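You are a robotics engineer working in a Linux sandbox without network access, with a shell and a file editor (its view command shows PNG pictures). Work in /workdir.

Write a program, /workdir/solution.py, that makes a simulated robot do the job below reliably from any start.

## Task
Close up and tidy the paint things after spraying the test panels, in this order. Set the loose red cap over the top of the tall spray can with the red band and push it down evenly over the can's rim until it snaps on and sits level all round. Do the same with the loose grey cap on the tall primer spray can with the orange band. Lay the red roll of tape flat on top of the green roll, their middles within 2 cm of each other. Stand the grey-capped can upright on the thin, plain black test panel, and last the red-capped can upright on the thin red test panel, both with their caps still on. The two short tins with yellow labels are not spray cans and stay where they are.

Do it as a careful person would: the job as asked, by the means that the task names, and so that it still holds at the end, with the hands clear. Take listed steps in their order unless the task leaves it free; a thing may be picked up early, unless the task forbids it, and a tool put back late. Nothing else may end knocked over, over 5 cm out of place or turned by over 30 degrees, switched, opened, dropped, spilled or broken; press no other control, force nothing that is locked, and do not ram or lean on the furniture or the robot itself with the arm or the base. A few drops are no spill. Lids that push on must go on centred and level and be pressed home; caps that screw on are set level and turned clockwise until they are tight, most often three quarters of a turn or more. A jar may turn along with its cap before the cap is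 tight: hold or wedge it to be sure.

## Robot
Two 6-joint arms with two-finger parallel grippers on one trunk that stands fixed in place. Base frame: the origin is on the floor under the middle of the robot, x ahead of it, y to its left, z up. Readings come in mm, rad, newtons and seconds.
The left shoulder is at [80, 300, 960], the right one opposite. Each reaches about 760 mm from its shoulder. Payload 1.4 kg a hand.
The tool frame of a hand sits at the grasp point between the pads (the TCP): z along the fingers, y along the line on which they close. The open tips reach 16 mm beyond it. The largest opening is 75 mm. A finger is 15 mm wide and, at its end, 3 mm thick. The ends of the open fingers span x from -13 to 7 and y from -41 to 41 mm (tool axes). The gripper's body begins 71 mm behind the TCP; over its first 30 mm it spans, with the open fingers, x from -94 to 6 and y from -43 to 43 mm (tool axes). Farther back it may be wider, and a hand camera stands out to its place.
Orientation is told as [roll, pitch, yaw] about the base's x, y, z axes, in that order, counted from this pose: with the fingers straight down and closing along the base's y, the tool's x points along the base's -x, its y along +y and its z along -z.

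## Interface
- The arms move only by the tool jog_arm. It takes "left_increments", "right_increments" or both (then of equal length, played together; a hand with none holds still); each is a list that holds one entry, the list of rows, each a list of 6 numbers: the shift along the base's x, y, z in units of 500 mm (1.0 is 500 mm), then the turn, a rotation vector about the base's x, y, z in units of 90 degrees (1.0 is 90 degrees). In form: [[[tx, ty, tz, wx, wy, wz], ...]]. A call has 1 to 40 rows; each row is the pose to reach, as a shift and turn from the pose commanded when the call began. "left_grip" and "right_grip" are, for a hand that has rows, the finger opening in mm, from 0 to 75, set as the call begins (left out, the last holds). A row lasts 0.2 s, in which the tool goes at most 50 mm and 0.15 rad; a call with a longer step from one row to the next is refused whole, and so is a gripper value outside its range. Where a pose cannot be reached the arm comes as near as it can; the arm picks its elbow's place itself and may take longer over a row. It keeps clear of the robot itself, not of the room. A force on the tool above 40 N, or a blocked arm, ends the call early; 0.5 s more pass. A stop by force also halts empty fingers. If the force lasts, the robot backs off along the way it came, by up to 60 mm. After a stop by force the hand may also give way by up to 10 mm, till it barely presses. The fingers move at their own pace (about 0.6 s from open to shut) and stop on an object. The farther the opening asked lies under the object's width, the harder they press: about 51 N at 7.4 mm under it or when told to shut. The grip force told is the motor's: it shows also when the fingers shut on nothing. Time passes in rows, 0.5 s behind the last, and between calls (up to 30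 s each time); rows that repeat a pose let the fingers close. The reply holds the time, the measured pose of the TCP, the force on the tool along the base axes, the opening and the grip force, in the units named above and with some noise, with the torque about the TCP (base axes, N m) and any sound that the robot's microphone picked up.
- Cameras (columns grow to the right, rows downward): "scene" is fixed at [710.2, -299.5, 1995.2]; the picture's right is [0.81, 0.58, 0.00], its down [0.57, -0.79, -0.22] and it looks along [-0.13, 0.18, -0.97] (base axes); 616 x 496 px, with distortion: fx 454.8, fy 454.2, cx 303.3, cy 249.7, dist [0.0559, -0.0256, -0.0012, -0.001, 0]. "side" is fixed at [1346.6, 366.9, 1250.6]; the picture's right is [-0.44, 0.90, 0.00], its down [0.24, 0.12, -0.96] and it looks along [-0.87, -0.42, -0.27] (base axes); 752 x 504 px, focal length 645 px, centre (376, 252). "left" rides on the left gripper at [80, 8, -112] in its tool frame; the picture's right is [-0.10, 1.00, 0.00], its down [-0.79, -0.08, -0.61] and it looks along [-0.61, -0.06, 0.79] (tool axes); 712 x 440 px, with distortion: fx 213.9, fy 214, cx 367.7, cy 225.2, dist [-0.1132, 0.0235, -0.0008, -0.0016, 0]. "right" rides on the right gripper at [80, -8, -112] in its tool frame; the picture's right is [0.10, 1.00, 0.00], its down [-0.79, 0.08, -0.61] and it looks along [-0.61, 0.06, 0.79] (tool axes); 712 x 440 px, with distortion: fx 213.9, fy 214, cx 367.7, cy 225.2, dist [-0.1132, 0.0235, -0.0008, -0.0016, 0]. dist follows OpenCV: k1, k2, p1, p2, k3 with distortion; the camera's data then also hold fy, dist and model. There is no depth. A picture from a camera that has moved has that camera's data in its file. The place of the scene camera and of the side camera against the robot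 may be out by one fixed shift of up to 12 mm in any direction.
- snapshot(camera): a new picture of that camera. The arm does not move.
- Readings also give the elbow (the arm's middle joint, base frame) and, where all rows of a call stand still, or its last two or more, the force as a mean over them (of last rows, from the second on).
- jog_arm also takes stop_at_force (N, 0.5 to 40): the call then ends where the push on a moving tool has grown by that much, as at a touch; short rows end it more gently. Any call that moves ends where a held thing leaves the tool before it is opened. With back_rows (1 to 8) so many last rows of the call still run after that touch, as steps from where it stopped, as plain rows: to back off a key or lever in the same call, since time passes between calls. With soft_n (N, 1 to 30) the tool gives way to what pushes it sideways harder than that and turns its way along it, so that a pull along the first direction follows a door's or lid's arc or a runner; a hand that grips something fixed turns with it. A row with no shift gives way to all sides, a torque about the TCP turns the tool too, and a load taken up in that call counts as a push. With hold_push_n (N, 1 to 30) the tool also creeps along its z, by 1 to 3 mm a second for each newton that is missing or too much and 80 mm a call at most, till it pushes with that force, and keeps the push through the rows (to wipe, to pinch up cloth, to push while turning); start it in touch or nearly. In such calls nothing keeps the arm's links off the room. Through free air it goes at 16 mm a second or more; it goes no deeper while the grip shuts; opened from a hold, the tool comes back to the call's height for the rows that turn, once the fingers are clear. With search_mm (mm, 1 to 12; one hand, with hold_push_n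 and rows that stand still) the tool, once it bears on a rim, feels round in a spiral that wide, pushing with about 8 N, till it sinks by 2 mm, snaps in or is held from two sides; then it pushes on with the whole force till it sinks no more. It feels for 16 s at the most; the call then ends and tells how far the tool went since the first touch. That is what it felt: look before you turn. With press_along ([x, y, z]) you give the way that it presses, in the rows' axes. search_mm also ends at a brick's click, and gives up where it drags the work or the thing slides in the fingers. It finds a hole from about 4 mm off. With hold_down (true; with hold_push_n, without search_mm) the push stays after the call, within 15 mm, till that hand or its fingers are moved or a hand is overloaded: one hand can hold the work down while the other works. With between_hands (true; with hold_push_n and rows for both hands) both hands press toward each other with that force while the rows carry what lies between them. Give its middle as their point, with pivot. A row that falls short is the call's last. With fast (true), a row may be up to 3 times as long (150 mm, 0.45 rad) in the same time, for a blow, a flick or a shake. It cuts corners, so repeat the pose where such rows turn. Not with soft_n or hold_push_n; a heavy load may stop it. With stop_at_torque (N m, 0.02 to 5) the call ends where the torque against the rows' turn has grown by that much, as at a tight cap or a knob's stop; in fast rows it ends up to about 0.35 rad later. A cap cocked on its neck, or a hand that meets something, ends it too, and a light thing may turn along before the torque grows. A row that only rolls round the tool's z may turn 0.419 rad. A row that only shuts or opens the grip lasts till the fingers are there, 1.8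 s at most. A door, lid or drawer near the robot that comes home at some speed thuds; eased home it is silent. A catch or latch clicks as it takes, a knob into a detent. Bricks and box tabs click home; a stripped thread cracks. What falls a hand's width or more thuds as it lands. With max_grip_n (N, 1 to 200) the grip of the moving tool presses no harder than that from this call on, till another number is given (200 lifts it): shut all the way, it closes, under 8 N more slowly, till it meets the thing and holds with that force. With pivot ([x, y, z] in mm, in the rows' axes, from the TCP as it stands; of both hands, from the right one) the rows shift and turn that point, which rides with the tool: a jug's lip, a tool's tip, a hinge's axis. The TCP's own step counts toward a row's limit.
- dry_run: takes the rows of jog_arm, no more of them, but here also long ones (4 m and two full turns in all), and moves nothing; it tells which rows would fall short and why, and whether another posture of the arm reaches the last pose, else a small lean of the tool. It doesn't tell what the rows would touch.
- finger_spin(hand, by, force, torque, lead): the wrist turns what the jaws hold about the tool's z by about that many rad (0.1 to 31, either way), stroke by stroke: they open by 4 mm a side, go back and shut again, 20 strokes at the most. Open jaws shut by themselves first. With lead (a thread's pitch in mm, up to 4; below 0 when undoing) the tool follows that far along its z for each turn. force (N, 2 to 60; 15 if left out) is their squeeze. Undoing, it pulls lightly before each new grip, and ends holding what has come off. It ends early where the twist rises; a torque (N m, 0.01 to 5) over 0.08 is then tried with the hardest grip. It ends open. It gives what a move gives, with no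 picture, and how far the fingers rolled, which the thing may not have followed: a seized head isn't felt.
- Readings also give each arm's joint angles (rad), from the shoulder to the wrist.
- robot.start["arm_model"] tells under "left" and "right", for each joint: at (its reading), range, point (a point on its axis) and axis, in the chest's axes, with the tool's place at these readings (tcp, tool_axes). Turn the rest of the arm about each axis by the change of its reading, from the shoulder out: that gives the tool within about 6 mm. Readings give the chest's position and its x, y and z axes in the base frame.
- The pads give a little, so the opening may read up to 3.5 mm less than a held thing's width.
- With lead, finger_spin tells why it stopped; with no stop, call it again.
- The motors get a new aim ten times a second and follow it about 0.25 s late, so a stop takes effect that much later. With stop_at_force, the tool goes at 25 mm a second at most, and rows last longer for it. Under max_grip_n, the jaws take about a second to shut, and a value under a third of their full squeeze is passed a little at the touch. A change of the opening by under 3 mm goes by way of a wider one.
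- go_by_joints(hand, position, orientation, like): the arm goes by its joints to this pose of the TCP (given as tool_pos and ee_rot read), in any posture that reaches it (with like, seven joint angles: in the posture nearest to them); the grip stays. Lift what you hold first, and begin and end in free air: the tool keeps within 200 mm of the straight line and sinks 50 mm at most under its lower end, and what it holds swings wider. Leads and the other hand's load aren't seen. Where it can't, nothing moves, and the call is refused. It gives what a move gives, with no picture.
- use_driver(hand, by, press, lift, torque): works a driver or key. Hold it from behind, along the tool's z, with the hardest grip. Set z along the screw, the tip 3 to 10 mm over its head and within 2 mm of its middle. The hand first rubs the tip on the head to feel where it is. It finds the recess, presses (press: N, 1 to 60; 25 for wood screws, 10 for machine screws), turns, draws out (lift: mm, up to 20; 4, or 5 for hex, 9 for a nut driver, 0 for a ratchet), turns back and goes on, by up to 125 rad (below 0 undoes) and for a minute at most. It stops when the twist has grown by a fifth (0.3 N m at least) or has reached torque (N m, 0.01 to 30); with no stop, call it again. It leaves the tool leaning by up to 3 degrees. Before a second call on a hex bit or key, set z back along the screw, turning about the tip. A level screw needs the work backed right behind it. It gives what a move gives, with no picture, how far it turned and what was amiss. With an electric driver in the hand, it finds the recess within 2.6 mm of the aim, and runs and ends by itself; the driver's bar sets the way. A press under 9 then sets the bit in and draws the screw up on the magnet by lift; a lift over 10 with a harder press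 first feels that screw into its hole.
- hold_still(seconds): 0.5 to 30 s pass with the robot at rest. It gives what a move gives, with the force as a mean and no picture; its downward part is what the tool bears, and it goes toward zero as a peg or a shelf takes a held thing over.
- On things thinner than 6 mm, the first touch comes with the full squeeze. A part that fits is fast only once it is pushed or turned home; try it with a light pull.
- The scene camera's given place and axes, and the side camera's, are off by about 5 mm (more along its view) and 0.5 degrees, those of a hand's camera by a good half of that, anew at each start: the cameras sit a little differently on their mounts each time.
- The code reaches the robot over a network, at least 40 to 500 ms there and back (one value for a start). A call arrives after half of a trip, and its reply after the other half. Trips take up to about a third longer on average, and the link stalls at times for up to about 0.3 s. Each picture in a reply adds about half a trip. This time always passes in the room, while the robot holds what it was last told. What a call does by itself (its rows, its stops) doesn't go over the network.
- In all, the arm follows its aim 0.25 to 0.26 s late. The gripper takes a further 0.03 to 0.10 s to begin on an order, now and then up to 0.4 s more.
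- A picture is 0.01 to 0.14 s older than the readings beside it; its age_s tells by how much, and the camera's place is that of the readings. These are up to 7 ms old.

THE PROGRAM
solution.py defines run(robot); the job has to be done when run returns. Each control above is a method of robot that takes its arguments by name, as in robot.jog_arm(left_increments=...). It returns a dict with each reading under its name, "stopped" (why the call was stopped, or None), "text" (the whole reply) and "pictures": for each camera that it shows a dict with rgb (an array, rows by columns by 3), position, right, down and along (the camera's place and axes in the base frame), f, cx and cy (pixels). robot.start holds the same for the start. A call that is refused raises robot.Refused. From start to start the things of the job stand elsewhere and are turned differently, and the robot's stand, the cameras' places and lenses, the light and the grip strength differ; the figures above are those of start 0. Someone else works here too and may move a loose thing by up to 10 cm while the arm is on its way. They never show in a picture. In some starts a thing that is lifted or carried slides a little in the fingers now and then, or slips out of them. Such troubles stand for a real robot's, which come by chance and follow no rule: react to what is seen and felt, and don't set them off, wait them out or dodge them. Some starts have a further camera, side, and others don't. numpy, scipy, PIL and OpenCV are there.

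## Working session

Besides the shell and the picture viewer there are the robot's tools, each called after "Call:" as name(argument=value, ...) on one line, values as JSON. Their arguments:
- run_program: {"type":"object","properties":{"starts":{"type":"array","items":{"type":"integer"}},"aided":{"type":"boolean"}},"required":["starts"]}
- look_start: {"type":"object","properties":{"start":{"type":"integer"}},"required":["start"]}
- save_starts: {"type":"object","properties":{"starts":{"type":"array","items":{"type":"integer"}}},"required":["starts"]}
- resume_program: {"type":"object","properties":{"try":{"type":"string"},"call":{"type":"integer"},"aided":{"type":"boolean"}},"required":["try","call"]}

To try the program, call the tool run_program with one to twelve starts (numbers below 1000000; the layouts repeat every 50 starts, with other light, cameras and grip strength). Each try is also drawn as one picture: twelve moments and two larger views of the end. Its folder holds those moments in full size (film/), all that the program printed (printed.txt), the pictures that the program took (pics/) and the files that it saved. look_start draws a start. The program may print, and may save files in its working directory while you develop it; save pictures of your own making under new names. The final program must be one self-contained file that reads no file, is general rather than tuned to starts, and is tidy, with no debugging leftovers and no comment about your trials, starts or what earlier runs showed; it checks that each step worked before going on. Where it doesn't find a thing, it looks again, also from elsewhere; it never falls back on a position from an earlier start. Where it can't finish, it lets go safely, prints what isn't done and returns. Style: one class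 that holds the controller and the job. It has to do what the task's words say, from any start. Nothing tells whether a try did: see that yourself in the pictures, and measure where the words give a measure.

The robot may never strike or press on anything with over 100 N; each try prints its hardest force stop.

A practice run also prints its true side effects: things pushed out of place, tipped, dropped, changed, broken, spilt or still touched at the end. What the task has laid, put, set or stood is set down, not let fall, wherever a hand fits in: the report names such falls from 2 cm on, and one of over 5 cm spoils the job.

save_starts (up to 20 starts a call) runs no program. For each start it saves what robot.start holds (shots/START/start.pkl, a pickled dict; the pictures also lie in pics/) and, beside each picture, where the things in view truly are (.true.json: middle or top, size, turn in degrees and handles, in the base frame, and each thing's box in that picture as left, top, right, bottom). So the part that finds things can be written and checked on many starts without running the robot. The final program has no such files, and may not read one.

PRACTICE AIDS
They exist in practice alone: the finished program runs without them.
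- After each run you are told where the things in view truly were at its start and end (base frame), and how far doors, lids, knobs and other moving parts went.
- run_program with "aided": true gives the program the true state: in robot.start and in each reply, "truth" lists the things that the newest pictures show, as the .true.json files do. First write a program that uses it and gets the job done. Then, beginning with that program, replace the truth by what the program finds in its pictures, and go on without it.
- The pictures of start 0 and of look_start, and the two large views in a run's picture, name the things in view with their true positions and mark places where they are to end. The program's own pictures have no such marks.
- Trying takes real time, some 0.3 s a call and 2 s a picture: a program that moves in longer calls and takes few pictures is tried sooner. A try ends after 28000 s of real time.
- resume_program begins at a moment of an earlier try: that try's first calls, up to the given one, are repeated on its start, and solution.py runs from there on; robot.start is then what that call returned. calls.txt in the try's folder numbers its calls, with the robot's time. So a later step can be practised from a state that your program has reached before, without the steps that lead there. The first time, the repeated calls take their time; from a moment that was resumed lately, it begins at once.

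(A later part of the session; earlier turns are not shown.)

View /workdir/runs/011_start2/film.png

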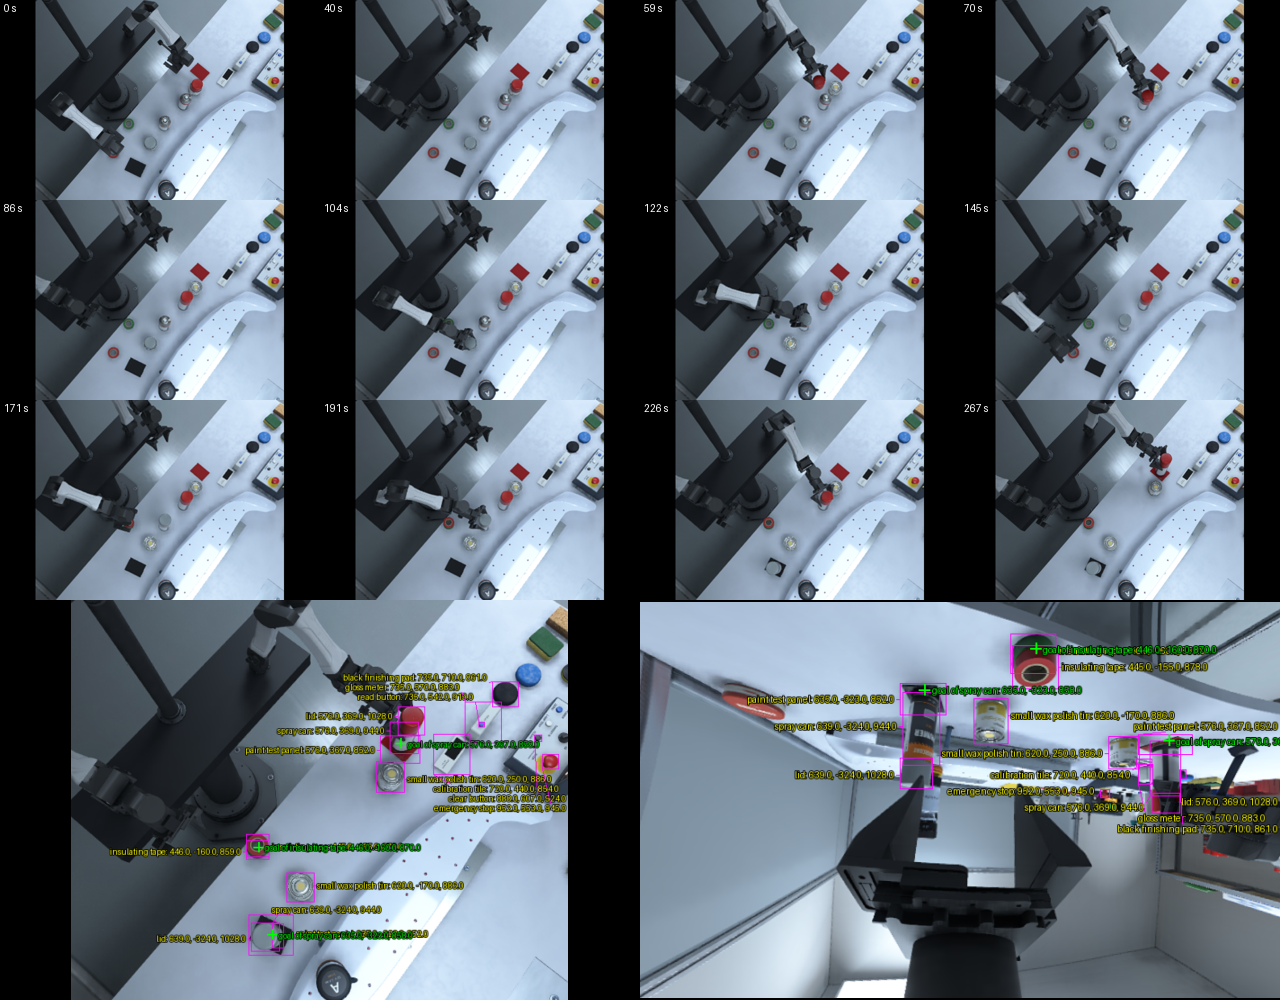

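```bash
cd /workdir && grep -v -E "^\s*[0-9]+ +[0-9]+ {6}(red cap's tin|grey cap's tin) " runs/011_start2/log.txt | awk 'BEGIN{n=0} /PIC/{n=0} /err/{n++; if(n>2) next} {print}' | cut -c1-185 | sed -n 10,200p
```

```text
  7     9 SEARCH grey can True 0.53 [608.7 -37.1 850. ] [-4.3 -1.1]
  7     9 SEARCH grey cap True 1.31 [ 618.7 -170.   922. ] [-1.3 -0. ]
  7     9 SEARCH black panel True 1.47 [ 631.1 -323.7  850. ] [-3.9 -0.7]
  7     9 PLAN red cap left aside 0 [25. 25. 25.]
  9    43   move l 1 [ 520.4  258.6 1010. ] miss [ 0.4 -2.7 -4.8] [ 0.1  0.4 -0.3]
  9    43 TRAVEL [25. 40.  1.]
 10    43 PIC left tool [ 520.9  256.1 1006. ] pitch 25.3 dq [ 0.2 -1.6 -0.3  0.3  1.2 -0.3] w 75.1
 10    43      red cap        ok e0.79 c0.96 s1.6 h1.0 err [-1.6  0. ] 
 10    43      red panel      ok e0.89 c0.93 s0.5 h0.5 err [-0.8  0.9] 
 11    45   move l 1 [559.3 254.7 985. ] miss [-0.3  0.6 -0.5] [-0.1  0.4 -0.1]
 12    45 PIC left tool [558.8 255.3 984.9] pitch 25.4 dq [ 0.5 -1.2 -0.   0.6  1.  -0.2] w 75.1
 12    45      red cap        ok e0.81 c0.97 s0.6 h0.7 err [-1.6 -0.3] 
 12    45      red panel      ok e0.88 c0.88 s0.6 h0.4 err [0.5 0.3] 
 13    47   move l 1 [591.2 251.6 962. ] miss [-0.1  0.2  0.3] [-0.  -0.1 -0.1]
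 14    47 PIC left tool [590.9 251.9 962.7] pitch 24.9 dq [ 0.6 -0.9  0.1 -0.2  1.  -0.2] w 75.1
 14    47      red cap        ok e0.80 c0.96 s0.5 h0.7 err [-1.3 -0.6] 
 14    47      red panel      ok e0.87 c0.87 s0.6 h0.4 err [ 1.4 -0.1] 
 15    49   move l 1 [619.1 249.  950. ] miss [-2.5  0.3 -3.3] [ 0.3  0.1 -0.2]
 16    50   move l 1 [619.1 249.  950. ] miss [ 2.  -0.2  2.7] [-0.1 -0.5  0. ]
 17    50   move l 1 [619.1 249.  950. ] miss [0.3 1.2 1.1] [0.1 0.1 0.3]
 18    50 PIC left tool [619.2 249.7 951.1] pitch 25.2 dq [ 0.6 -0.7  0.2 -0.6  1.  -0.1] w 75.1
 18    50      red cap        ok e0.78 c0.96 s0.5 h0.7 err [-1.3 -1.1] 
 18    50      red panel      ok e0.83 c0.80 s0.8 h0.3 err [ 2.1 -0.1] 
 19    53 JAWS 0 64.9 [619.9 249.8 949.7]
 20    53 PIC left tool [619.5 249.8 950.2] pitch 25.2 dq [ 0.6 -0.5  0.2 -0.8  1.  -0.2] w 64.9
 20    53      HELD red cap e0.61 c0.96 s0.7 h1.0 grip [ 2.3 -0.2  0.9] [-51.7  -0.1 -24.7] tilt [-0.3 -0.2] err (array([-0.6, -1.4, -0.3]), 0) load 0.00
 20    53      red panel      ok e0.86 c0.80 s0.3 h0.3 err [ 2.3 -0.1] 
 21    55   move l 1 [619.7 250.2 985. ] miss [ 0.6  0.6 -5.6] [-0.   0.4 -0. ]
 22    55 PIC left tool [620.3 250.8 979.6] pitch 25.5 dq [ 0.6 -0.5  0.2 -0.8  1.  -0.2] w 64.9
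 22    55      HELD red cap e0.69 c0.96 s0.4 h0.9 grip [ 0.9 -0.2  1.9] [-52.    0.1 -24.1] tilt [ 0.6 -0.1] err (array([ 1.6, -0.4,  1. ]), 0) load 0.00
 22    55      red can        ok e0.70 c0.94 s1.0 h0.9 err [-0.1 -1.2] 
 23    59   move l 3 [ 546.   156.  1079.4] miss [ 0.5 -1.7  2.3] [-0.1 -0.4 -0.4]
 23    59 TRAVEL [25.  26.6  3. ]
 24    59 PIC left tool [ 546.5  154.6 1082. ] pitch 24.5 dq [ 0.6 -0.4  0.3 -0.9  1.  -0.1] w 64.9
 24    59      HELD red cap e0.72 c0.96 s0.1 h0.9 grip [ 0.8 -0.2  2.1] [-51.9   0.1 -24.3] tilt [-0.6  0.1] err (array([-0. , -1. , -0.6]), 1) load 0.00
 24    59      red can        ok e0.61 c0.96 s0.9 h0.7 err [ 0.1 -1.9] 
 25    62   move l 1 [ 622.9  134.1 1072.3] miss [-0.6  0.3  2.3] [-0.1 -0.2  0.1]
 26    62 PIC left tool [ 622.2  134.5 1074.6] pitch 24.9 dq [ 0.6 -0.4  0.2 -0.9  1.4 -0.1] w 64.9
 26    62      HELD red cap e0.70 c0.95 s0.0 h1.0 grip [ 0.8 -0.2  2. ] [-51.9   0.1 -24.3] tilt [-0.2  0. ] err (array([1.6, 1.8, 1. ]), 0) load 0.00
 26    62      red can        ok e0.67 c0.96 s1.0 h0.5 err [1.1 0.2] 
 27    63   move l 1 [ 623.6  134.  1046.3] miss [-0.8 -1.4  0.7] [-0.1 -0.1 -0.2]
 28    64   move l 1 [ 623.6  134.  1046.3] miss [-0.7  0.7 -2.9] [ 0.1  0.5 -0. ]
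 29    65   move l 1 [ 623.6  134.  1046.3] miss [1.8 0.5 2.4] [ 0.  -0.4  0.3]
 30    66   move l 1 [ 623.6  134.  1046.3] miss [ 0.9 -0.4  1.9] [-0.2 -0.2 -0.2]
 31    66 PIC left tool [ 624.4  133.9 1048.4] pitch 24.9 dq [ 0.7 -0.4  0.2 -0.9  1.4 -0.1] w 64.9
 31    66      HELD red cap e0.69 c0.95 s0.1 h1.0 grip [ 0.8 -0.2  2.1] [-52.    0.1 -24.2] tilt [-0.   0.2] err (array([0.8, 0.2, 0.8]), 0) load 0.00
 31    66      red can        ok e0.66 c0.96 s0.7 h0.5 err [ 0.8 -0.5] 
 32    68   move l 1 [ 623.5  133.9 1033.3] miss [-1.9 -0.9 -3.7] [-0.   0.6 -0.1]
 33    68   move l 1 [ 623.5  133.9 1033.3] miss [ 0.2  2.2 -1.8] [0.2 0.1 0.2]
 34    69   move l 1 [ 623.5  133.9 1033.3] miss [-0.5 -0.  -1.5] [ 0.1  0.1 -0.1]
 35    70   move l 1 [ 623.5  133.9 1033.3] miss [ 0.6 -0.2  2.1] [-0.2 -0.2  0. ]
 36    70 PIC left tool [ 624.   133.6 1035.4] pitch 24.7 dq [ 0.9 -0.3  0.1 -0.8  1.7 -0.1] w 64.8
 36    70      HELD red cap e0.69 c0.96 s0.2 h0.9 grip [ 1.1 -0.2  2. ] [-52.2   0.1 -23.5] tilt [ 0.5 -0. ] err (array([ 0.2, -3. ,  0.6]), 0) load 0.00
 36    70      red can        ok e0.68 c0.95 s1.5 h0.4 err [ 0.1 -2.8] 
 37    72   move l 1 [ 623.5  132.7 1033.5] miss [1.1 0.3 0.3] [-0.1 -0.2 -0.1]
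 38    72 PIC left tool [ 624.6  133.1 1034.3] pitch 23.9 dq [ 0.8 -0.3  0.  -0.8  1.9 -0.2] w 64.8
 38    72      HELD red cap e0.69 c0.96 s0.1 h0.9 grip [ 1.1 -0.2  1.9] [-52.3   0.2 -23.4] tilt [-0.1  0. ] err (array([ 0.8, -2.5,  0.5]), 1) load 0.00
 38    72      red can        ok e0.68 c0.96 s0.4 h0.4 err [ 0.7 -2.4] 
 39    73   move l 1 [ 623.9  132.5 1033.6] miss [-0.4 -0.1 -0.7] [-0.1 -0.  -0. ]
 40    73 PIC left tool [ 623.5  132.3 1033.3] pitch 24.1 dq [ 0.8 -0.3 -0.  -0.8  2.  -0.1] w 64.8
 40    73      HELD red cap e0.68 c0.96 s0.0 h0.9 grip [ 1.1 -0.2  1.9] [-52.3   0.1 -23.4] tilt [0. 0.] err (array([ 0.7, -2.3,  1.5]), 1) load 0.00
 40    73      red can        ok e0.73 c0.96 s0.7 h0.4 err [ 1.  -2.4] 
 41    76   move l 1 [ 624.   132.3 1022.6] miss [-0.7 -1.5  3.5] [-0.2 -0.4 -0.3]
 42    80    TEXT ['heard: snap']
 42    80 PRESS 16 True [ 624.   131.8 1024.5]
 43    81 JAWS 75 74.8 [ 624.   131.6 1024.4]
 44    83   move l 2 [ 566.4  148.4 1059.4] miss [-0.2 -2.  -0.8] [ 0.1  0.2 -0.5]
 45    83 PIC left tool [ 566.   146.6 1058.7] pitch 23.8 dq [ 0.8 -0.2  0.  -0.8  2.  -0.1] w 74.8
 45    83      red can        ok e0.74 c0.98 s1.3 h0.7 err [ 1.9 -1.2] 
 45    83      grey can       ok e0.55 c0.97 s0.9 h0.9 err [ 0.1 -1.4] 
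 45    83 PLAN grey cap right aside 0 [25. 25. 25.]
 46    86   move l 1 [ 350.  260. 1090.] miss [-2.6  1.6 -0.2] [-0.1  0.4  0.1]
 46    86 TRAVEL [23.3 40.   1. ]
 48    90   move r 1 [ 522.7 -193.5 1010. ] miss [ 2.  -4.3 -1.9] [-0.2  0.1  0.3]
 48    90 TRAVEL [25. 40.  1.]
 49    90 PIC right tool [ 524.8 -198.1 1008.1] pitch 25.2 dq [-0.3  0.6  0.3  1.4 -0.1  0.7] w 74.9
 49    90      grey cap       ok e0.70 c0.97 s0.6 h0.7 err [ 0.4 -0.8] 
 49    90      black panel    ok e0.88 c0.75 s1.3 h0.6 err [-2.1 -1.4] 
 50    92   move r 1 [ 562.  -184.3  985. ] miss [-2.3  1.2  0.3] [-0.  0.  0.]
 51    92 PIC right tool [ 559.7 -183.2  985.1] pitch 25.1 dq [-0.3  0.8 -0.2  1.6  0.3  0.7] w 74.9
 51    92      grey cap       ok e0.80 c0.97 s1.1 h0.6 err [-0.3 -1. ] 
 51    92      black panel    ok e0.90 c0.57 s1.9 h0.6 err [-3.4 -2. ] 
 52    94   move r 1 [ 591.3 -177.9  962. ] miss [ 0.7  0.6 -0.1] [ 0.1 -0.3 -0.1]
 53    94 PIC right tool [ 592.1 -177.1  961.8] pitch 24.7 dq [-0.4  0.4 -0.4  2.4  0.3  0.7] w 74.9
 53    94      grey cap       ok e0.81 c0.88 s1.4 h0.7 err [-3.6 -2.8] 
 53    94      black panel    ok e0.85 c0.48 s1.0 h0.5 err [-3.9 -2.5] 
 54    95   move r 1 [ 589.  -178.5  962. ] miss [ 1.8  1.2 -1.4] [ 0.  0. -0.]
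 55    96   move r 1 [ 589.  -178.5  962. ] miss [-2.5  0.9 -4. ] [-0.3  1.   0.3]
 56    97   move r 1 [ 589.  -178.5  962. ] miss [-0.  -0.3  2.5] [-0.  -0.3  0. ]
 57    98   move r 1 [ 589.  -178.5  962. ] miss [1.2 0.  3.3] [ 0.3 -0.9 -0.3]
 58    98 PIC right tool [ 590.2 -178.4  965.2] pitch 24.1 dq [-0.3  0.4 -0.5  2.6  0.3  0.7] w 74.9
 58    98      grey cap       ok e0.79 c0.88 s0.9 h0.7 err [-4.  -3.5] 
 58    98      black panel    ok e0.81 c0.48 s1.5 h0.5 err [-3.9 -2.7] 
 59    99   move r 1 [ 588.5 -178.9  962. ] miss [-0.1 -0.5 -0.6] [0.  0.1 0. ]
 60    99 PIC right tool [ 588.3 -179.6  960.9] pitch 25.2 dq [-0.2  0.4 -0.6  2.7  0.2  0.7] w 74.9
 60    99      grey cap       ok e0.77 c0.91 s0.4 h0.7 err [-4.2 -3. ] 
 60    99      black panel    ok e0.85 c0.49 s0.8 h0.6 err [-3.9 -2.8] 
 61   101   move r 1 [ 615.7 -172.7  950. ] miss [ 0.6 -0.4  2. ] [ 0.  -0.3  0.1]
 62   101 PIC right tool [ 616.1 -173.2  951.5] pitch 24.7 dq [-0.1  0.4 -0.6  2.7  0.2  0.7] w 74.9
 62   101      grey cap       ok e0.71 c0.69 s0.7 h0.7 err [-5.  -2.4] 
 62   101      black panel    ok e0.86 c0.55 s0.7 h0.4 err [-4.1 -2.9] 
 63   104 JAWS 0 64.1 [ 617.3 -173.8  952.9]
 64   104 PIC right tool [ 617.1 -173.6  952.5] pitch 24.9 dq [-0.2  0.3 -0.7  3.   0.3  0.8] w 64.1
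 64   104      HELD grey cap e0.58 c0.83 s1.6 h0.9 grip [4.6 0.2 0.7] [-51.2  -0.5 -25.6] tilt [-1.6 -0.7] err (array([-5.2, -1.7,  0.1]), 0) load 0.00
 64   104      black panel    ok e0.88 c0.40 s0.5 h0.4 err [-4.1 -3. ] 
 65   106   move r 1 [ 617.3 -174.1  987.4] miss [-1.1 -0.1 -6. ] [-0.1  0.4 -0. ]
 66   106 PIC right tool [ 616.1 -174.   981.2] pitch 25.4 dq [-0.2  0.3 -0.7  3.   0.3  0.8] w 64.1
 66   106      HELD grey cap e0.65 c0.81 s0.8 h0.8 grip [2.5 0.3 2.7] [-51.6  -0.1 -24.9] tilt [-0.4  0.1] err (array([-2.7, -1.4,  2.8]), 1) load 0.00
 66   106      black panel    ok e0.79 c0.48 s2.2 h0.3 err [-4.1 -3.1] 
 67   109   move r 3 [ 538.1  -73.5 1081.2] miss [ 1.4 -3.5  2.9] [ 0.1  0.1 -0.3]
 67   109 TRAVEL [25.  28.1  3. ]
 68   109 PIC right tool [ 539.5  -76.9 1083.5] pitch 25.8 dq [-0.3  0.4 -0.6  2.9  0.3  0.7] w 64.1
 68   109      HELD grey cap e0.66 c0.51 s0.2 h0.8 grip [2.8 0.4 2.2] [-51.7   0.1 -24.8] tilt [ 0.2 -0. ] err (array([-3. , -0.2,  1. ]), 1) load 0.00
 68   109      grey can       ok e0.55 c0.96 s0.9 h0.7 err [-2.2 -2. ] 
 69   112   move r 1 [ 610.6  -38.7 1074.3] miss [-2.1  2.1  5.5] [ 0.2 -0.5 -0. ]
 70   113   move r 1 [ 610.6  -38.7 1074.3] miss [-0.1  1.7 -0.2] [-0.1  0.2  0.1]
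 71   113 PIC right tool [ 610.6  -37.6 1073.9] pitch 25.8 dq [-0.4  0.5 -0.5  2.7  0.4  0.6] w 64.1
 71   113      HELD grey cap e0.66 c0.39 s0.1 h0.8 grip [2.8 0.6 2.2] [-51.6   0.  -24.8] tilt [0.1 0. ] err (array([-2. , -2.7,  0.4]), 1) load 0.00
 71   113      grey can       ok e0.54 c0.96 s1.0 h0.6 err [-2.7 -2.9] 
 72   115   move r 1 [ 609.8  -39.4 1048.3] miss [ -0.    1.2 -10.2] [-0.6  1.3  0. ]
 73   116   move r 1 [ 609.8  -39.4 1048.3] miss [-1.9 -0.9  4.9] [ 0.2 -0.7  0.1]
 74   116   move r 1 [ 609.8  -39.4 1048.3] miss [-1.4 -1.4  4.4] [ 0.4 -0.5  0.2]
 75   117   move r 1 [ 609.8  -39.4 1048.3] miss [ 0.8  0.8 -0.9] [-0.3  0.1 -0.2]
 76   117 PIC right tool [ 610.8  -39.3 1047.1] pitch 25.8 dq [-0.3  0.5 -0.4  2.6  0.4  0.6] w 64.1
 76   117      HELD grey cap e0.59 c0.48 s0.1 h0.8 grip [3.2 0.6 2. ] [-51.8   0.1 -24.6] tilt [0.3 0.4] err (array([-3.2, -0.5,  0.3]), 1) load 0.00
 76   117      grey can       ok e0.54 c0.94 s1.0 h0.5 err [-3.2 -1.8] 
 77   119   move r 1 [ 609.9  -38.8 1035.5] miss [ 0.7  0.5 -3.2] [0.  0.3 0.1]
 78   120   move r 1 [ 609.9  -38.8 1035.5] miss [ 0.9 -0.  -3.3] [ 0.   0.4 -0. ]
 79   120   move r 1 [ 609.9  -38.8 1035.5] miss [0.1 0.4 1. ] [-0.1 -0.1  0.1]
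 80   120 PIC right tool [ 610.1  -38.4 1036.1] pitch 25.3 dq [-0.3  0.5 -0.5  2.7  0.4  0.6] w 64.1
 80   120      HELD grey cap e0.53 c0.70 s0.7 h0.8 grip [4.1 0.5 2.3] [-50.6  -0.1 -26.9] tilt [-2.4 -1.2] err (array([-2.8, -0.8,  2.4]), 2) load 0.00
 80   120      grey can       ok e0.54 c0.95 s1.3 h0.5 err [-3.2 -1.2] 
 81   122   move r 1 [ 610.8  -38.  1036.5] miss [ 1.3 -0.4 11.4] [ 0.6 -1.3 -0.1]
 82   123   move r 1 [ 610.8  -38.  1036.5] miss [-0.9 -0.6 -3.8] [-0.3  0.5  0.2]
 83   124   move r 1 [ 610.8  -38.  1036.5] miss [ 0.1 -0.6 -3.9] [-0.1  0.2 -0.2]
 84   125   move r 1 [ 610.8  -38.  1036.5] miss [-0.4  0.4 -3.2] [-0.   0.3  0.1]
 85   125 PIC right tool [ 609.6  -36.6 1032.8] pitch 28.4 dq [-0.4  0.6 -0.5  2.8  0.5  0.6] w 64.1
 85   125      HELD grey cap e0.57 c0.73 s0.2 h0.8 grip [4.4 0.6 2.2] [-50.8  -0.  -26.5] tilt [0.7 0.3] err (array([-2.8, -1.1, -0.1]), 0) load 0.00
 85   125      grey can       ok e0.58 c0.95 s0.7 h0.5 err [-2.8 -1.3] 
 86   126   move r 1 [ 610.7  -38.5 1036.7] miss [ 0.2  0.8 -0.3] [-0.   0.2 -0.1]
 87   126 PIC right tool [ 611.3  -38.6 1036.4] pitch 27.9 dq [-0.4  0.6 -0.5  2.8  0.7  0.6] w 64.1
 87   126      HELD grey cap e0.56 c0.66 s0.2 h0.8 grip [4.  0.6 2.3] [-50.4  -0.1 -27.2] tilt [-0.3 -0.3] err (array([-0.9, -4. ,  1.8]), 0) load 0.00
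 87   126      grey can       ok e0.56 c0.95 s1.6 h0.5 err [-1.7 -4.1] 
 88   128   move r 1 [ 610.7  -39.7 1036.4] miss [ 0.3  0.8 -0.2] [ 0.1 -0.3  0.2]
 89   128 PIC right tool [ 610.8  -38.9 1035.8] pitch 28.0 dq [-0.3  0.6 -0.5  3.   0.5  0.6] w 64.1
 89   128      HELD grey cap e0.54 c0.69 s0.1 h0.8 grip [3.8 0.7 2.3] [-50.3  -0.2 -27.4] tilt [-0.4 -0.3] err (array([-1.3, -3.2,  1.3]), 0) load 0.00
 89   128      grey can       ok e0.55 c0.94 s0.7 h0.5 err [-2.3 -3.8] 
 90   130   move r 1 [ 610.6  -39.7 1036.2] miss [ 0.1 -1.   3.7] [-0.  -0.3 -0.3]
 91   130   move r 1 [ 610.6  -39.7 1036.2] miss [-0.1  0.2  3.7] [-0.  -0.4  0.1]
 92   131   move r 1 [ 610.6  -39.7 1036.2] miss [-1.  -0.3 -0.8] [-0.   0.2  0.1]
 93   131 PIC right tool [ 609.4  -40.  1034.9] pitch 28.7 dq [-0.2  0.5 -0.5  2.9  0.5  0.6] w 64.1
 93   131      HELD grey cap e0.53 c0.55 s0.5 h0.8 grip [4.8 0.4 1.9] [-51.   -0.2 -26.1] tilt [1.5 0.6] err (array([-2.3, -2.9, -0.2]), 1) load 0.00
 93   131      grey can       ok e0.56 c0.94 s0.9 h0.5 err [-2.5 -2.8] 
 94   133   move r 1 [ 611.   -38.7 1025.9] miss [1.2 1.1 6.2] [ 0.6 -0.5 -0.1]
 95   137    TEXT ['heard: snap']
 95   137 PRESS 16 True [ 610.7  -38.5 1029.5]
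 96   139 JAWS 75 74.9 [ 610.8  -38.6 1029.6]
 97   140   move r 2 [ 556.5  -64.1 1064.6] miss [ 2.1  0.8 -4.2] [-0.1  0.3  0.2]
 98   140 PIC right tool [ 558.6  -63.2 1060. ] pitch 27.2 dq [-0.2  0.5 -0.6  2.9  0.5  0.6] w 74.9
 98   140      grey can       ok e0.61 c0.93 s0.3 h0.8 err [-2.3 -2.6] 
 98   140      red can        ok e0.55 c0.98 s0.4 h1.0 err [-0.2 -2.5] 
 98   140 PLAN red tape right aside 0 [25. 25. 65.]
100   145   move r 1 [ 448.  -337.4  970.5] miss [-0.   0.7  0.8] [-0.1 -0.4  0.1]
100   145 TRAVEL [20.7 27.3  1. ]
101   145 PIC right tool [ 447.9 -336.8  971. ] pitch 64.6 dq [-0.2  0.5 -0.6  3.   0.5  0.5] w 74.9
101   145      red tape       ok e0.87 c0.97 s1.3 h1.0 err [-4.8 -2.7] 
101   145      green tape     ok e0.88 c0.93 s1.3 h1.0 err [-3.2 -1.3] 
102   148   move r 1 [ 468.3 -339.6  925.5] miss [-0.7  0.4  1.2] [ 0.2  0.1 -0. ]
103   148 PIC right tool [ 467.1 -339.3  926.6] pitch 65.1 dq [-0.4  0.3 -0.6  2.7 -0.4  0.7] w 74.9
103   148      red tape       ok e0.87 c0.97 s0.3 h1.0 err [-4.5 -2. ] 
103   148      green tape     ok e0.86 c0.93 s0.3 h1.0 err [-2.9 -1.2] 
104   150   move r 1 [ 479.1 -340.8  894.5] miss [ 2.8 -1.   0.6] [-0.2  0.  -0.1]
105   151   move r 1 [ 479.1 -340.8  894.5] miss [-1.2 -0.4 -2.6] [ 0.   0.3 -0. ]
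106   152   move r 1 [ 479.1 -340.8  894.5] miss [-0.1  0.8 -0. ] [-0.   0.   0.1]
107   152 PIC right tool [ 478.7 -340.2  894.5] pitch 65.0 dq [-0.4  0.3 -0.6  2.6 -0.5  0.7] w 74.9
107   152      red tape       ok e0.87 c0.97 s1.1 h1.0 err [-4.4 -0.8] 
107   152      green tape     ok e0.87 c0.90 s1.6 h0.8 err [-2.7 -1.2] 
108   154   move r 1 [ 483.4 -341.   870.5] miss [1.2 0.5 3. ] [ 0.1 -0.1  0. ]
109   155   move r 1 [ 483.4 -341.   870.5] miss [-0.8 -0.3 -0.1] [ 0.1 -0.  -0.1]
110   155 PIC right tool [ 482.3 -341.3  869.9] pitch 65.0 dq [-0.6  0.5 -0.8  2.7 -0.4  0.6] w 74.9
110   155      red tape       ok e0.83 c0.97 s1.0 h1.0 err [-4.3 -2.2] 
110   155      green tape     ok e0.87 c0.88 s0.4 h0.6 err [-2.9 -1.2] 
111   157 JAWS 0 61.0 [ 482.4 -340.8  870.7]
112   157 PIC right tool [ 482.4 -340.9  870.3] pitch 64.9 dq [-0.6  0.4 -0.7  2.7 -0.4  0.6] w 61.0
112   157      HELD red tape e0.81 c0.97 s0.5 h0.9 grip [ 3.9  0.2 10.5] [-24.  -0. -52.] tilt [-0.3  0. ] err (array([-3.7, -1.8, -0.8]), 0) load 0.00
112   157      green tape     ok e0.86 c0.87 s0.5 h0.6 err [-2.9 -1.2] 
113   159   move r 1 [ 482.2 -341.1  905.4] miss [-1.5 -0.4 -2.9] [ 0.2  0.6 -0.1]
114   159 PIC right tool [ 480.5 -341.6  902.5] pitch 65.5 dq [-0.6  0.4 -0.7  2.7 -0.4  0.6] w 61.0
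114   159      HELD red tape e0.81 c0.97 s0.1 h0.9 grip [ 4.   0.2 10.5] [-24.3   0.1 -51.9] tilt [ 0.6 -0. ] err (array([-3.8, -2.5,  1.3]), 1) load 0.00
114   159      green tape     ok e0.90 c0.93 s0.7 h0.8 err [-3.  -1.3] 
115   162   move r 1 [ 423.5 -168.5  940.1] miss [ 1.6 -0.4 -0.7] [ 0.  -0.  -0.3]
```

```bash
cd /workdir && grep -v -E "^\s*[0-9]+ +[0-9]+ {6}(red cap's tin|grey cap's tin) " runs/011_start2/log.txt | awk 'BEGIN{n=0} /PIC/{n=0} /err/{n++; if(n>2) next} {print}' | cut -c1-185 | sed -n 201,400p
```

```text
115   162 TRAVEL [25.  38.1  1. ]
116   162 PIC right tool [ 424.7 -169.   939.2] pitch 64.9 dq [-0.6  0.4 -0.6  2.7 -0.5  0.5] w 61.0
116   162      HELD red tape e0.77 c0.97 s0.1 h0.9 grip [ 3.9  0.2 10.6] [-24.3   0.1 -51.9] tilt [-0.   0.1] err (array([-3.5,  1.5,  1. ]), 0) load 0.00
116   162      green tape     ok e0.79 c0.88 s1.3 h0.6 err [-3.7 -0.4] 
117   164   move r 1 [ 442.1 -161.7  915.2] miss [1.  0.6 2.5] [ 0.1 -0.5  0.1]
118   164 PIC right tool [ 442.8 -161.   917.6] pitch 64.4 dq [-0.8  0.3 -0.4  2.6 -0.1  0.5] w 61.0
118   164      HELD red tape e0.77 c0.97 s0.1 h0.9 grip [ 3.7  0.2 10.7] [-24.3   0.  -51.9] tilt [-0.5 -0.2] err (array([-3. , -0.3, -0.7]), 1) load 0.00
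118   164      green tape     ok e0.80 c0.80 s0.6 h0.6 err [-2.9 -0.8] 
119   166   move r 1 [ 442.2 -161.8  900.3] miss [-0.8 -0.5  0.4] [-0.   0.2 -0.1]
120   166 PIC right tool [ 441.2 -161.7  900.8] pitch 65.1 dq [-0.8  0.3 -0.3  2.5 -0.   0.5] w 61.0
120   166      HELD red tape e0.78 c0.97 s0.0 h0.9 grip [ 3.8  0.2 10.6] [-24.2   0.1 -51.9] tilt [0.1 0.1] err (array([-2.9, -1.2, -0.5]), 0) load 0.00
120   166      green tape     ok e0.78 c0.89 s0.5 h0.3 err [-3.3 -1.2] 
121   168   move r 1 [ 441.6 -161.8  888.2] miss [ 1.  -0.2  1.6] [ 0.  -0.1  0. ]
122   170 JAWS 75 75.1 [ 443.4 -161.2  889.5]
123   171   move r 2 [ 429.3 -166.3  944.5] miss [-0.8 -0.2 -2.1] [-0.1  0.3 -0.1]
124   171 PIC right tool [ 428.4 -166.8  942. ] pitch 65.0 dq [-0.8  0.1 -0.2  2.5 -0.1  0.4] w 75.1
124   171      red tape       ok e0.86 c0.98 s1.1 h0.9 err [-2.8 -3.3] 
124   171      green tape     ok e0.86 c0.71 s1.1 h0.2 err [-3.2 -2.2] 
124   171 PLAN grey can right aside -8 [23.2 25.  18. ]
126   176   move r 1 [ 484.9  -78.9 1000. ] miss [-1.1 -0.2  1.6] [-0.1 -0.1 -0.1]
126   176 TRAVEL [25. 40.  1.]
127   176 PIC right tool [ 483.6  -78.8 1001.5] pitch 17.9 dq [-0.8  0.1 -0.2  2.6 -0.2  0.4] w 75.1
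127   176      grey can       ok e0.67 c0.98 s2.0 h1.0 err [-0.1 -3.1] 
127   176      red can        ok e0.57 c0.97 s2.6 h0.9 err [-0.7 -3.3] 
128   178   move r 1 [540.9 -61.5 975. ] miss [ 1.3 -0.2 -0.8] [0.2 0.1 0.1]
129   178 PIC right tool [542.2 -61.5 973.8] pitch 18.1 dq [-0.8  0.  -0.   2.9 -0.3  0.4] w 75.1
129   178      grey can       ok e0.69 c0.97 s1.7 h1.0 err [ 2.  -4.3] 
129   178      red can        ok e0.59 c0.97 s3.2 h0.8 err [-0.8 -3.4] 
130   180   move r 1 [580.5 -49.6 960. ] miss [-0.3  0.5  2.8] [ 0.1 -0.5  0.1]
131   181   move r 1 [580.5 -49.6 960. ] miss [ 0.6 -0.3 -0.9] [-0.1  0.3 -0.1]
132   181 PIC right tool [581.1 -50.1 958.9] pitch 18.2 dq [-0.7  0.1 -0.1  2.8 -0.6  0.3] w 75.1
132   181      grey can       ok e0.66 c0.94 s2.0 h0.8 err [ 0.7 -3.3] 
132   181      red can        ok e0.59 c0.97 s3.9 h0.8 err [-0.6 -3.4] 
133   183   move r 1 [579.4 -49.8 960. ] miss [-0.2 -0.6 -4.7] [-0.2  0.6  0. ]
134   183   move r 1 [579.4 -49.8 960. ] miss [ 0.1 -0.7 -0.4] [-0.2  0.1 -0.3]
135   183 PIC right tool [579.7 -50.5 959.4] pitch 18.1 dq [-0.8  0.4  0.3  2.  -0.8  0.4] w 75.1
135   183      grey can       ok e0.65 c0.91 s2.0 h0.8 err [ 0.4 -1.7] 
135   183      red can        ok e0.57 c0.98 s3.4 h0.8 err [-0.6 -3.5] 
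136   185   move r 1 [579.4 -49.5 960. ] miss [0.2 1.  1.8] [ 0.2 -0.2  0.4]
137   186   move r 1 [579.4 -49.5 960. ] miss [ 0.3 -0.   1.2] [ 0.1 -0.3 -0.1]
138   186 PIC right tool [579.6 -49.8 961. ] pitch 17.8 dq [-0.9  0.4  0.4  1.9 -0.7  0.4] w 75.1
138   186      grey can       ok e0.67 c0.83 s1.9 h0.8 err [-0.1 -3.1] 
138   186      red can        ok e0.54 c0.98 s3.4 h0.8 err [-0.6 -3.6] 
139   188   move r 1 [611.8 -39.7 960. ] miss [ 0.1 -0.3  4.9] [ 0.3 -0.4 -0.4]
140   189   move r 1 [611.8 -39.7 960. ] miss [-0.   0.1 -0.7] [0.  0.2 0.2]
141   189 PIC right tool [611.8 -39.7 958.8] pitch 18.2 dq [-1.   0.5  0.5  1.7 -0.8  0.4] w 75.1
141   189      grey can       ok e0.64 c0.76 s2.3 h0.5 err [-0.4 -5.9] 
141   189      red can        ok e0.57 c0.85 s1.9 h0.8 err [-0.6 -3.5] 
142   190   move r 1 [609.7 -42.3 960. ] miss [-0.   0.2 -4.5] [-0.4  0.6  0. ]
143   191   move r 1 [609.7 -42.3 960. ] miss [ 0.4 -0.2 -0.6] [-0.1  0.1 -0. ]
144   191 PIC right tool [610.  -42.6 959. ] pitch 18.1 dq [-0.9  0.5  0.6  1.8 -0.9  0.3] w 75.1
144   191      grey can       ok e0.70 c0.77 s1.3 h0.6 err [-2.  -6.1] 
144   191      red can        ok e0.56 c0.86 s0.9 h0.8 err [-0.5 -3.3] 
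145   193 JAWS 0 65.1 [610.3 -42.3 958.3]
146   193 PIC right tool [610.3 -42.4 957.8] pitch 18.1 dq [-0.8  0.6  0.6  1.6 -1.   0.2] w 65.1
146   193      HELD grey can e0.62 c0.77 s0.6 h0.5 grip [17.1  0.5  6.6] [-54.4  -0.4 -18.1] tilt [-0.2 -0.4] err (array([-1.9, -5.6,  0.5]), 0) load 0.00
146   193      red can        ok e0.57 c0.87 s1.0 h0.8 err [-0.5 -3.2] 
147   196   move r 1 [610.5 -42.3 987.6] miss [ -2.6  -0.3 -13.2] [-0.8  1.3 -0.1]
148   196 PIC right tool [608.  -42.7 973.9] pitch 19.6 dq [-0.8  0.7  0.6  1.5 -0.8  0.2] w 65.1
148   196      HELD grey can e0.61 c0.77 s0.0 h0.5 grip [17.   0.5  6.5] [-54.4  -0.3 -18.1] tilt [1.  0.4] err (array([-1.7, -4.2,  2.7]), 2) load 3.35
148   196      red can        ok e0.61 c0.98 s0.9 h0.9 err [ 0.  -3.3] 
149   201   move r 3 [ 629.8 -327.9 1007.7] miss [-2.5 -1.4  3.9] [ 0.1 -0.3 -0.1]
149   201 TRAVEL [25. 40.  3.]
150   201 PIC right tool [ 627.4 -329.2 1011.3] pitch 18.1 dq [-0.8  0.6  0.5  1.8 -0.8  0.2] w 65.1
150   201      HELD grey can e0.57 c0.57 s0.3 h0.5 grip [16.3  0.3  5.6] [-54.5  -0.4 -17.8] tilt [ 0.  -0.1] err (array([-5.3, -7. ,  3. ]), 0) load 3.35
151   203   move r 1 [ 630.3 -327.8  986.8] miss [0.1 0.4 3.5] [ 0.2  0.1 -0.1]
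152   203 PIC right tool [ 630.3 -327.8  990.2] pitch 18.2 dq [-0.6  0.3  0.4  1.6 -1.1  0.4] w 65.1
152   203      HELD grey can e0.58 c0.62 s0.1 h0.5 grip [16.6  0.3  5.7] [-54.4  -0.4 -18.1] tilt [-0.2 -0.2] err (array([-4.4, -3.5,  5.6]), 1) load 3.35
153   204   move r 1 [ 630.3 -327.8  972. ] miss [0.9 0.1 1.1] [ 0.  -0.3 -0.1]
154   204 PIC right tool [ 631.5 -326.6  972.9] pitch 18.1 dq [-0.6  0.3  0.4  1.6 -1.1  0.4] w 65.1
154   204      HELD grey can e0.60 c0.64 s0.1 h0.5 grip [16.6  0.3  5.9] [-54.3  -0.4 -18.2] tilt [-0.4 -0.1] err (array([-4.1, -2.4,  5.2]), 1) load 3.35
154   204      black panel    ok e0.79 c0.50 s2.1 h0.2 err [-4.4 -4.6] 
155   206   move r 1 [ 630.3 -327.7  960.1] miss [1.8 0.2 6.9] [-0.1 -0.7 -0. ]
156   207   move r 1 [ 632.  -327.5  967. ] miss [-0.3 -0.1 -2. ] [ 0. -0. -0.]
157   209 JAWS 75 75.0 [ 631.6 -327.6  965.1]
158   211   move r 2 [ 556.7 -324.   980.1] miss [ 1.4 -0.3 -1.5] [-0.1 -0.2  0. ]
159   211 PIC right tool [ 557.7 -324.4  978.1] pitch 17.6 dq [-0.7  0.2  0.4  2.2 -0.7  0.5] w 75.0
159   211      grey can       ok e0.61 c0.97 s0.4 h1.0 err [-5.  -3.5] 
159   211      black panel    ok e0.67 c0.83 s1.8 h0.7 err [-4.8 -4.5] 
159   211 PLAN red can left aside 0 [25. 25. 18.]
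160   215   move r 1 [ 350. -260. 1090.] miss [-4.4  0.5  2.4] [-0.3 -0.4 -0. ]
160   215 TRAVEL [25. 40.  1.]
162   218   move l 1 [ 498.3  167.8 1000. ] miss [-2.5 -1.  -4.4] [-0.   0.8  0. ]
162   218 TRAVEL [25. 40.  1.]
163   218 PIC left tool [495.8 167.  995.8] pitch 18.7 dq [ 1.1 -0.5  0.2 -0.7  2.   0. ] w 74.8
163   218      red can        ok e0.74 c0.93 s1.1 h1.0 err [ 0.9 -3.6] 
164   220   move l 1 [550.8 150.5 975. ] miss [-0.9 -1.1 -1.5] [ 0.   0.1 -0.1]
165   220 PIC left tool [549.9 149.3 973.7] pitch 18.2 dq [ 1.2 -0.9  0.9 -1.   2.2  0.6] w 74.8
165   220      red can        ok e0.77 c0.96 s1.2 h1.0 err [-0.4 -4.3] 
166   222   move l 1 [589.1 138.9 960. ] miss [ 0.7 -0.9  0.1] [-0.1 -0.4 -0.3]
167   222 PIC left tool [589.4 137.9 960.4] pitch 17.6 dq [ 1.3 -0.9  1.2 -1.4  2.1  0.5] w 74.8
167   222      red can        ok e0.67 c0.95 s0.6 h0.8 err [-0.4 -4.4] 
168   224   move l 1 [622.5 128.8 960. ] miss [2.7 0.7 1.3] [-0.3 -0.4  0.2]
169   225   move l 1 [622.5 128.8 960. ] miss [ 0.7  0.9 -2. ] [ 0.1  0.4 -0.1]
170   225 PIC left tool [622.8 129.7 958.2] pitch 18.4 dq [ 1.3 -0.8  1.4 -1.7  2.1  0.4] w 74.8
170   225      red can        ok e0.67 c0.80 s2.1 h0.6 err [-0.4 -6.7] 
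171   226   move l 1 [623.5 126.1 960. ] miss [0.4 0.4 0.1] [-0.1 -0.3 -0.1]
172   226 PIC left tool [623.8 126.6 960.4] pitch 17.7 dq [ 1.3 -0.7  1.4 -1.7  2.1  0.4] w 74.8
172   226      red can        ok e0.68 c0.92 s1.6 h0.6 err [-0.2 -9.1] 
173   228   move l 1 [623.2 125.4 960. ] miss [-0.8 -1.1 -0.6] [-0.1  0.  -0.1]
174   228 PIC left tool [622.4 124.6 959.6] pitch 18.0 dq [ 1.2 -0.8  1.4 -1.6  2.2  0.3] w 74.8
174   228      red can        ok e0.73 c0.84 s2.8 h0.5 err [-3.2 -5.9] 
175   229   move l 1 [620. 128. 960.] miss [ 1.   0.  -2.9] [ 0.   0.1 -0. ]
176   230   move l 1 [620. 128. 960.] miss [-1.1 -0.4 -0.6] [ 0.1  0.4 -0.1]
177   230 PIC left tool [618.1 127.6 960.1] pitch 18.4 dq [ 1.2 -0.9  1.3 -1.5  2.3  0.2] w 74.8
177   230      red can        ok e0.75 c0.91 s1.5 h0.6 err [-3.6 -3.9] 
178   232   move l 1 [619.4 129.6 960. ] miss [-0.1 -0.8  0.4] [-0.  -0.2 -0.1]
179   232 PIC left tool [619.  129.1 960.8] pitch 17.8 dq [ 1.3 -0.9  1.3 -1.4  2.2  0.1] w 74.8
179   232      red can        ok e0.78 c0.90 s1.4 h0.6 err [-3.9 -2.4] 
180   234 JAWS 0 65.6 [619.5 127.4 961. ]
181   234 PIC left tool [619.3 127.5 961.4] pitch 17.8 dq [ 1.4 -0.8  1.2 -1.4  2.2  0.1] w 65.6
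181   234      HELD red can e0.66 c0.76 s4.3 h0.5 grip [10.7 -1.9 10.1] [-54.4   0.  -18.1] tilt [-0.6  0.3] err (array([ 0.9, -8.2,  9.2]), 0) load 0.00
182   236   move l 1 [619.5 127.4 991.9] miss [ -3.6  -0.3 -12.9] [ 0.5  2.  -0.2]
183   236 PIC left tool [615.5 127.2 979.5] pitch 19.8 dq [ 1.4 -0.8  1.1 -1.3  2.2  0. ] w 65.6
183   236      HELD red can e0.66 c0.76 s0.1 h0.5 grip [10.6 -1.9 10.2] [-54.4  -0.  -18.1] tilt [ 1.4 -0.4] err (array([ 1.7, -9.4, 11.1]), 2) load 4.05
184   241   move l 3 [ 569.7  366.9 1002.8] miss [-1.   1.9  3.8] [0.4 0.2 0.3]
184   241 TRAVEL [25. 40.  3.]
185   241 PIC left tool [ 568.3  368.8 1006.7] pitch 18.6 dq [ 1.3 -0.8  1.2 -1.2  2.2 -0.1] w 65.5
185   241      HELD red can e0.63 c0.66 s0.8 h0.5 grip [ 6.8 -1.6 10.2] [-54.4   0.  -18. ] tilt [ 0.3 -0.3] err (array([ 5. , -5.7, 12. ]), 0) load 4.05
186   243   move l 1 [568.5 366.4 979.2] miss [ 1.6 -0.3 -0. ] [-0.3 -0.2 -0.2]
187   243 PIC left tool [569.9 366.1 979.6] pitch 18.1 dq [ 1.3 -0.8  1.2 -1.2  2.2 -0.1] w 65.5
187   243      HELD red can e0.64 c0.64 s0.1 h0.5 grip [ 6.6 -1.6 10.1] [-54.4   0.1 -17.9] tilt [-0.1  0.4] err (array([ 4.6, -7.6, 13.2]), 1) load 4.05
188   245   move l 1 [568.6 366.3 963.9] miss [0.9 1.2 6.2] [ 0.3 -1.3  0.2]
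189   245   move l 1 [568.6 366.3 963.9] miss [1.3 0.7 5.7] [ 0.4 -1.1 -0.1]
190   246   move l 1 [568.6 366.3 963.9] miss [2.4 0.7 5.3] [ 0.2 -0.7 -0.1]
191   247   move l 1 [568.6 366.3 963.9] miss [2.3 0.9 5.1] [ 0.2 -0.9  0.2]
192   247 PIC left tool [570.2 367.2 969.3] pitch 17.4 dq [ 1.2 -0.7  0.8 -1.4  2.3  0.1] w 65.5
192   247      HELD red can e0.66 c0.48 s0.4 h0.5 grip [ 6.3 -1.7  9.1] [-54.1  -0.1 -18.8] tilt [-1.7 -0.5] err (array([ 4.2, -5.6, 15.6]), 1) load 4.05
192   247      red panel      ok e0.82 c0.22 s2.0 h0.2 err [ 1.4 -2.6] 
193   249   move l 1 [569.6 366.2 963.4] miss [2.6 1.7 6.3] [ 0.4 -1.5 -0.1]
194   250   move l 1 [569.6 366.2 963.4] miss [3.1 1.4 5.7] [ 0.5 -1.2  0.4]
195   250   move l 1 [569.6 366.2 963.4] miss [2.8 1.2 5.5] [ 0.4 -1.1  0.3]
196   251   move l 1 [569.6 366.2 963.4] miss [2.7 1.2 4.8] [ 0.3 -1.1  0. ]
197   251 PIC left tool [572.2 367.2 968.6] pitch 18.0 dq [ 1.  -0.6  0.5 -1.3  2.  -0. ] w 65.5
197   251      HELD red can e0.66 c0.48 s0.1 h0.5 grip [ 6.3 -1.8  8.8] [-54.1  -0.1 -18.9] tilt [-1.2 -0.4] err (array([ 4.8, -5.7, 15.9]), 1) load 4.05
197   251      red panel      ok e0.74 c0.21 s2.1 h0.2 err [ 1.3 -2.8] 
198   253   move l 1 [569.9 366.1 963.3] miss [2.6 1.6 5.8] [ 0.3 -1.3 -0.1]
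199   254   move l 1 [569.9 366.1 963.3] miss [2.8 1.2 5.5] [ 0.4 -1.3  0.1]
200   254   move l 1 [569.9 366.1 963.3] miss [2.1 0.6 5.3] [ 0.3 -1.1 -0.1]
201   255   move l 1 [569.9 366.1 963.3] miss [2.  0.4 5. ] [ 0.3 -1.   0. ]
202   255 PIC left tool [571.6 366.6 968.7] pitch 18.3 dq [ 0.9 -0.6  0.4 -1.2  1.9 -0.1] w 65.5
202   255      HELD red can e0.65 c0.65 s0.4 h0.5 grip [ 8.  -1.8  9.5] [-54.2  -0.1 -18.7] tilt [-0.7 -0.3] err (array([ 5.3, -5.3, 14.1]), 0) load 4.05
202   255      red panel      ok e0.77 c0.29 s1.7 h0.2 err [ 1.3 -2. ] 
203   257   move l 1 [569.7 365.9 965.2] miss [2.6 0.6 3.7] [ 0.2 -0.8  0. ]
204   258   move l 1 [569.7 365.9 965.2] miss [ 0.3 -0.4  4. ] [-0.2 -0.4 -0. ]
205   258   move l 1 [569.7 365.9 965.2] miss [ 0.2 -0.5  3.6] [-0.1 -0.5  0.1]
206   259   move l 1 [569.7 365.9 965.2] miss [ 0.3 -1.   3.1] [ 0.1 -0.4 -0.1]
207   259 PIC left tool [569.5 365.2 968.7] pitch 18.6 dq [ 0.9 -0.6  0.3 -1.3  1.9 -0.1] w 65.5
207   259      HELD red can e0.63 c0.60 s0.1 h0.5 grip [ 7.7 -1.8  9.4] [-54.1  -0.1 -18.8] tilt [-0.5 -0.2] err (array([ 5.1, -4.8, 14.4]), 0) load 4.05
207   259      red panel      ok e0.79 c0.30 s0.8 h0.2 err [ 1.2 -2.1] 
208   261   move l 1 [569.7 365.8 964.9] miss [ 0.9 -1.   3.9] [ 0.1 -0.5 -0.1]
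209   261   move l 1 [569.7 365.8 964.9] miss [ 0.9 -0.1  3.7] [ 0.1 -0.6 -0. ]
210   262   move l 1 [569.7 365.8 964.9] miss [0.8 0.5 3.7] [ 0.1 -0.6 -0. ]
211   263   move l 1 [569.7 365.8 964.9] miss [1.  0.  3.5] [ 0.1 -0.5 -0.1]
212   263 PIC left tool [570.4 366.  968.6] pitch 18.8 dq [ 0.9 -0.6  0.2 -1.3  1.8 -0.1] w 65.5
212   263      HELD red can e0.64 c0.48 s0.2 h0.5 grip [ 6.7 -1.8  9.1] [-54.1  -0.1 -18.8] tilt [-0.4 -0.1] err (array([ 5.1, -3. , 15.3]), 1) load 4.05
212   263      red panel      ok e0.80 c0.29 s0.6 h0.2 err [ 1.2 -2.2] 
213   265   move l 1 [569.6 365.6 951.8] miss [ 5.3  0.1 16.3] [ 0.2 -2.9 -0.2]
214   267    TEXT ['stops so far: 1', 'stopped in row 1 (left hand): the arm was blocked; the commanded pose is now the measured one']
214   267 SAY the left arm was stopped: stopped in row 1 (left hand): the arm was blocked; the commanded pose is now the measured one
214   267 END cpu 77.911258952 pics 73
```

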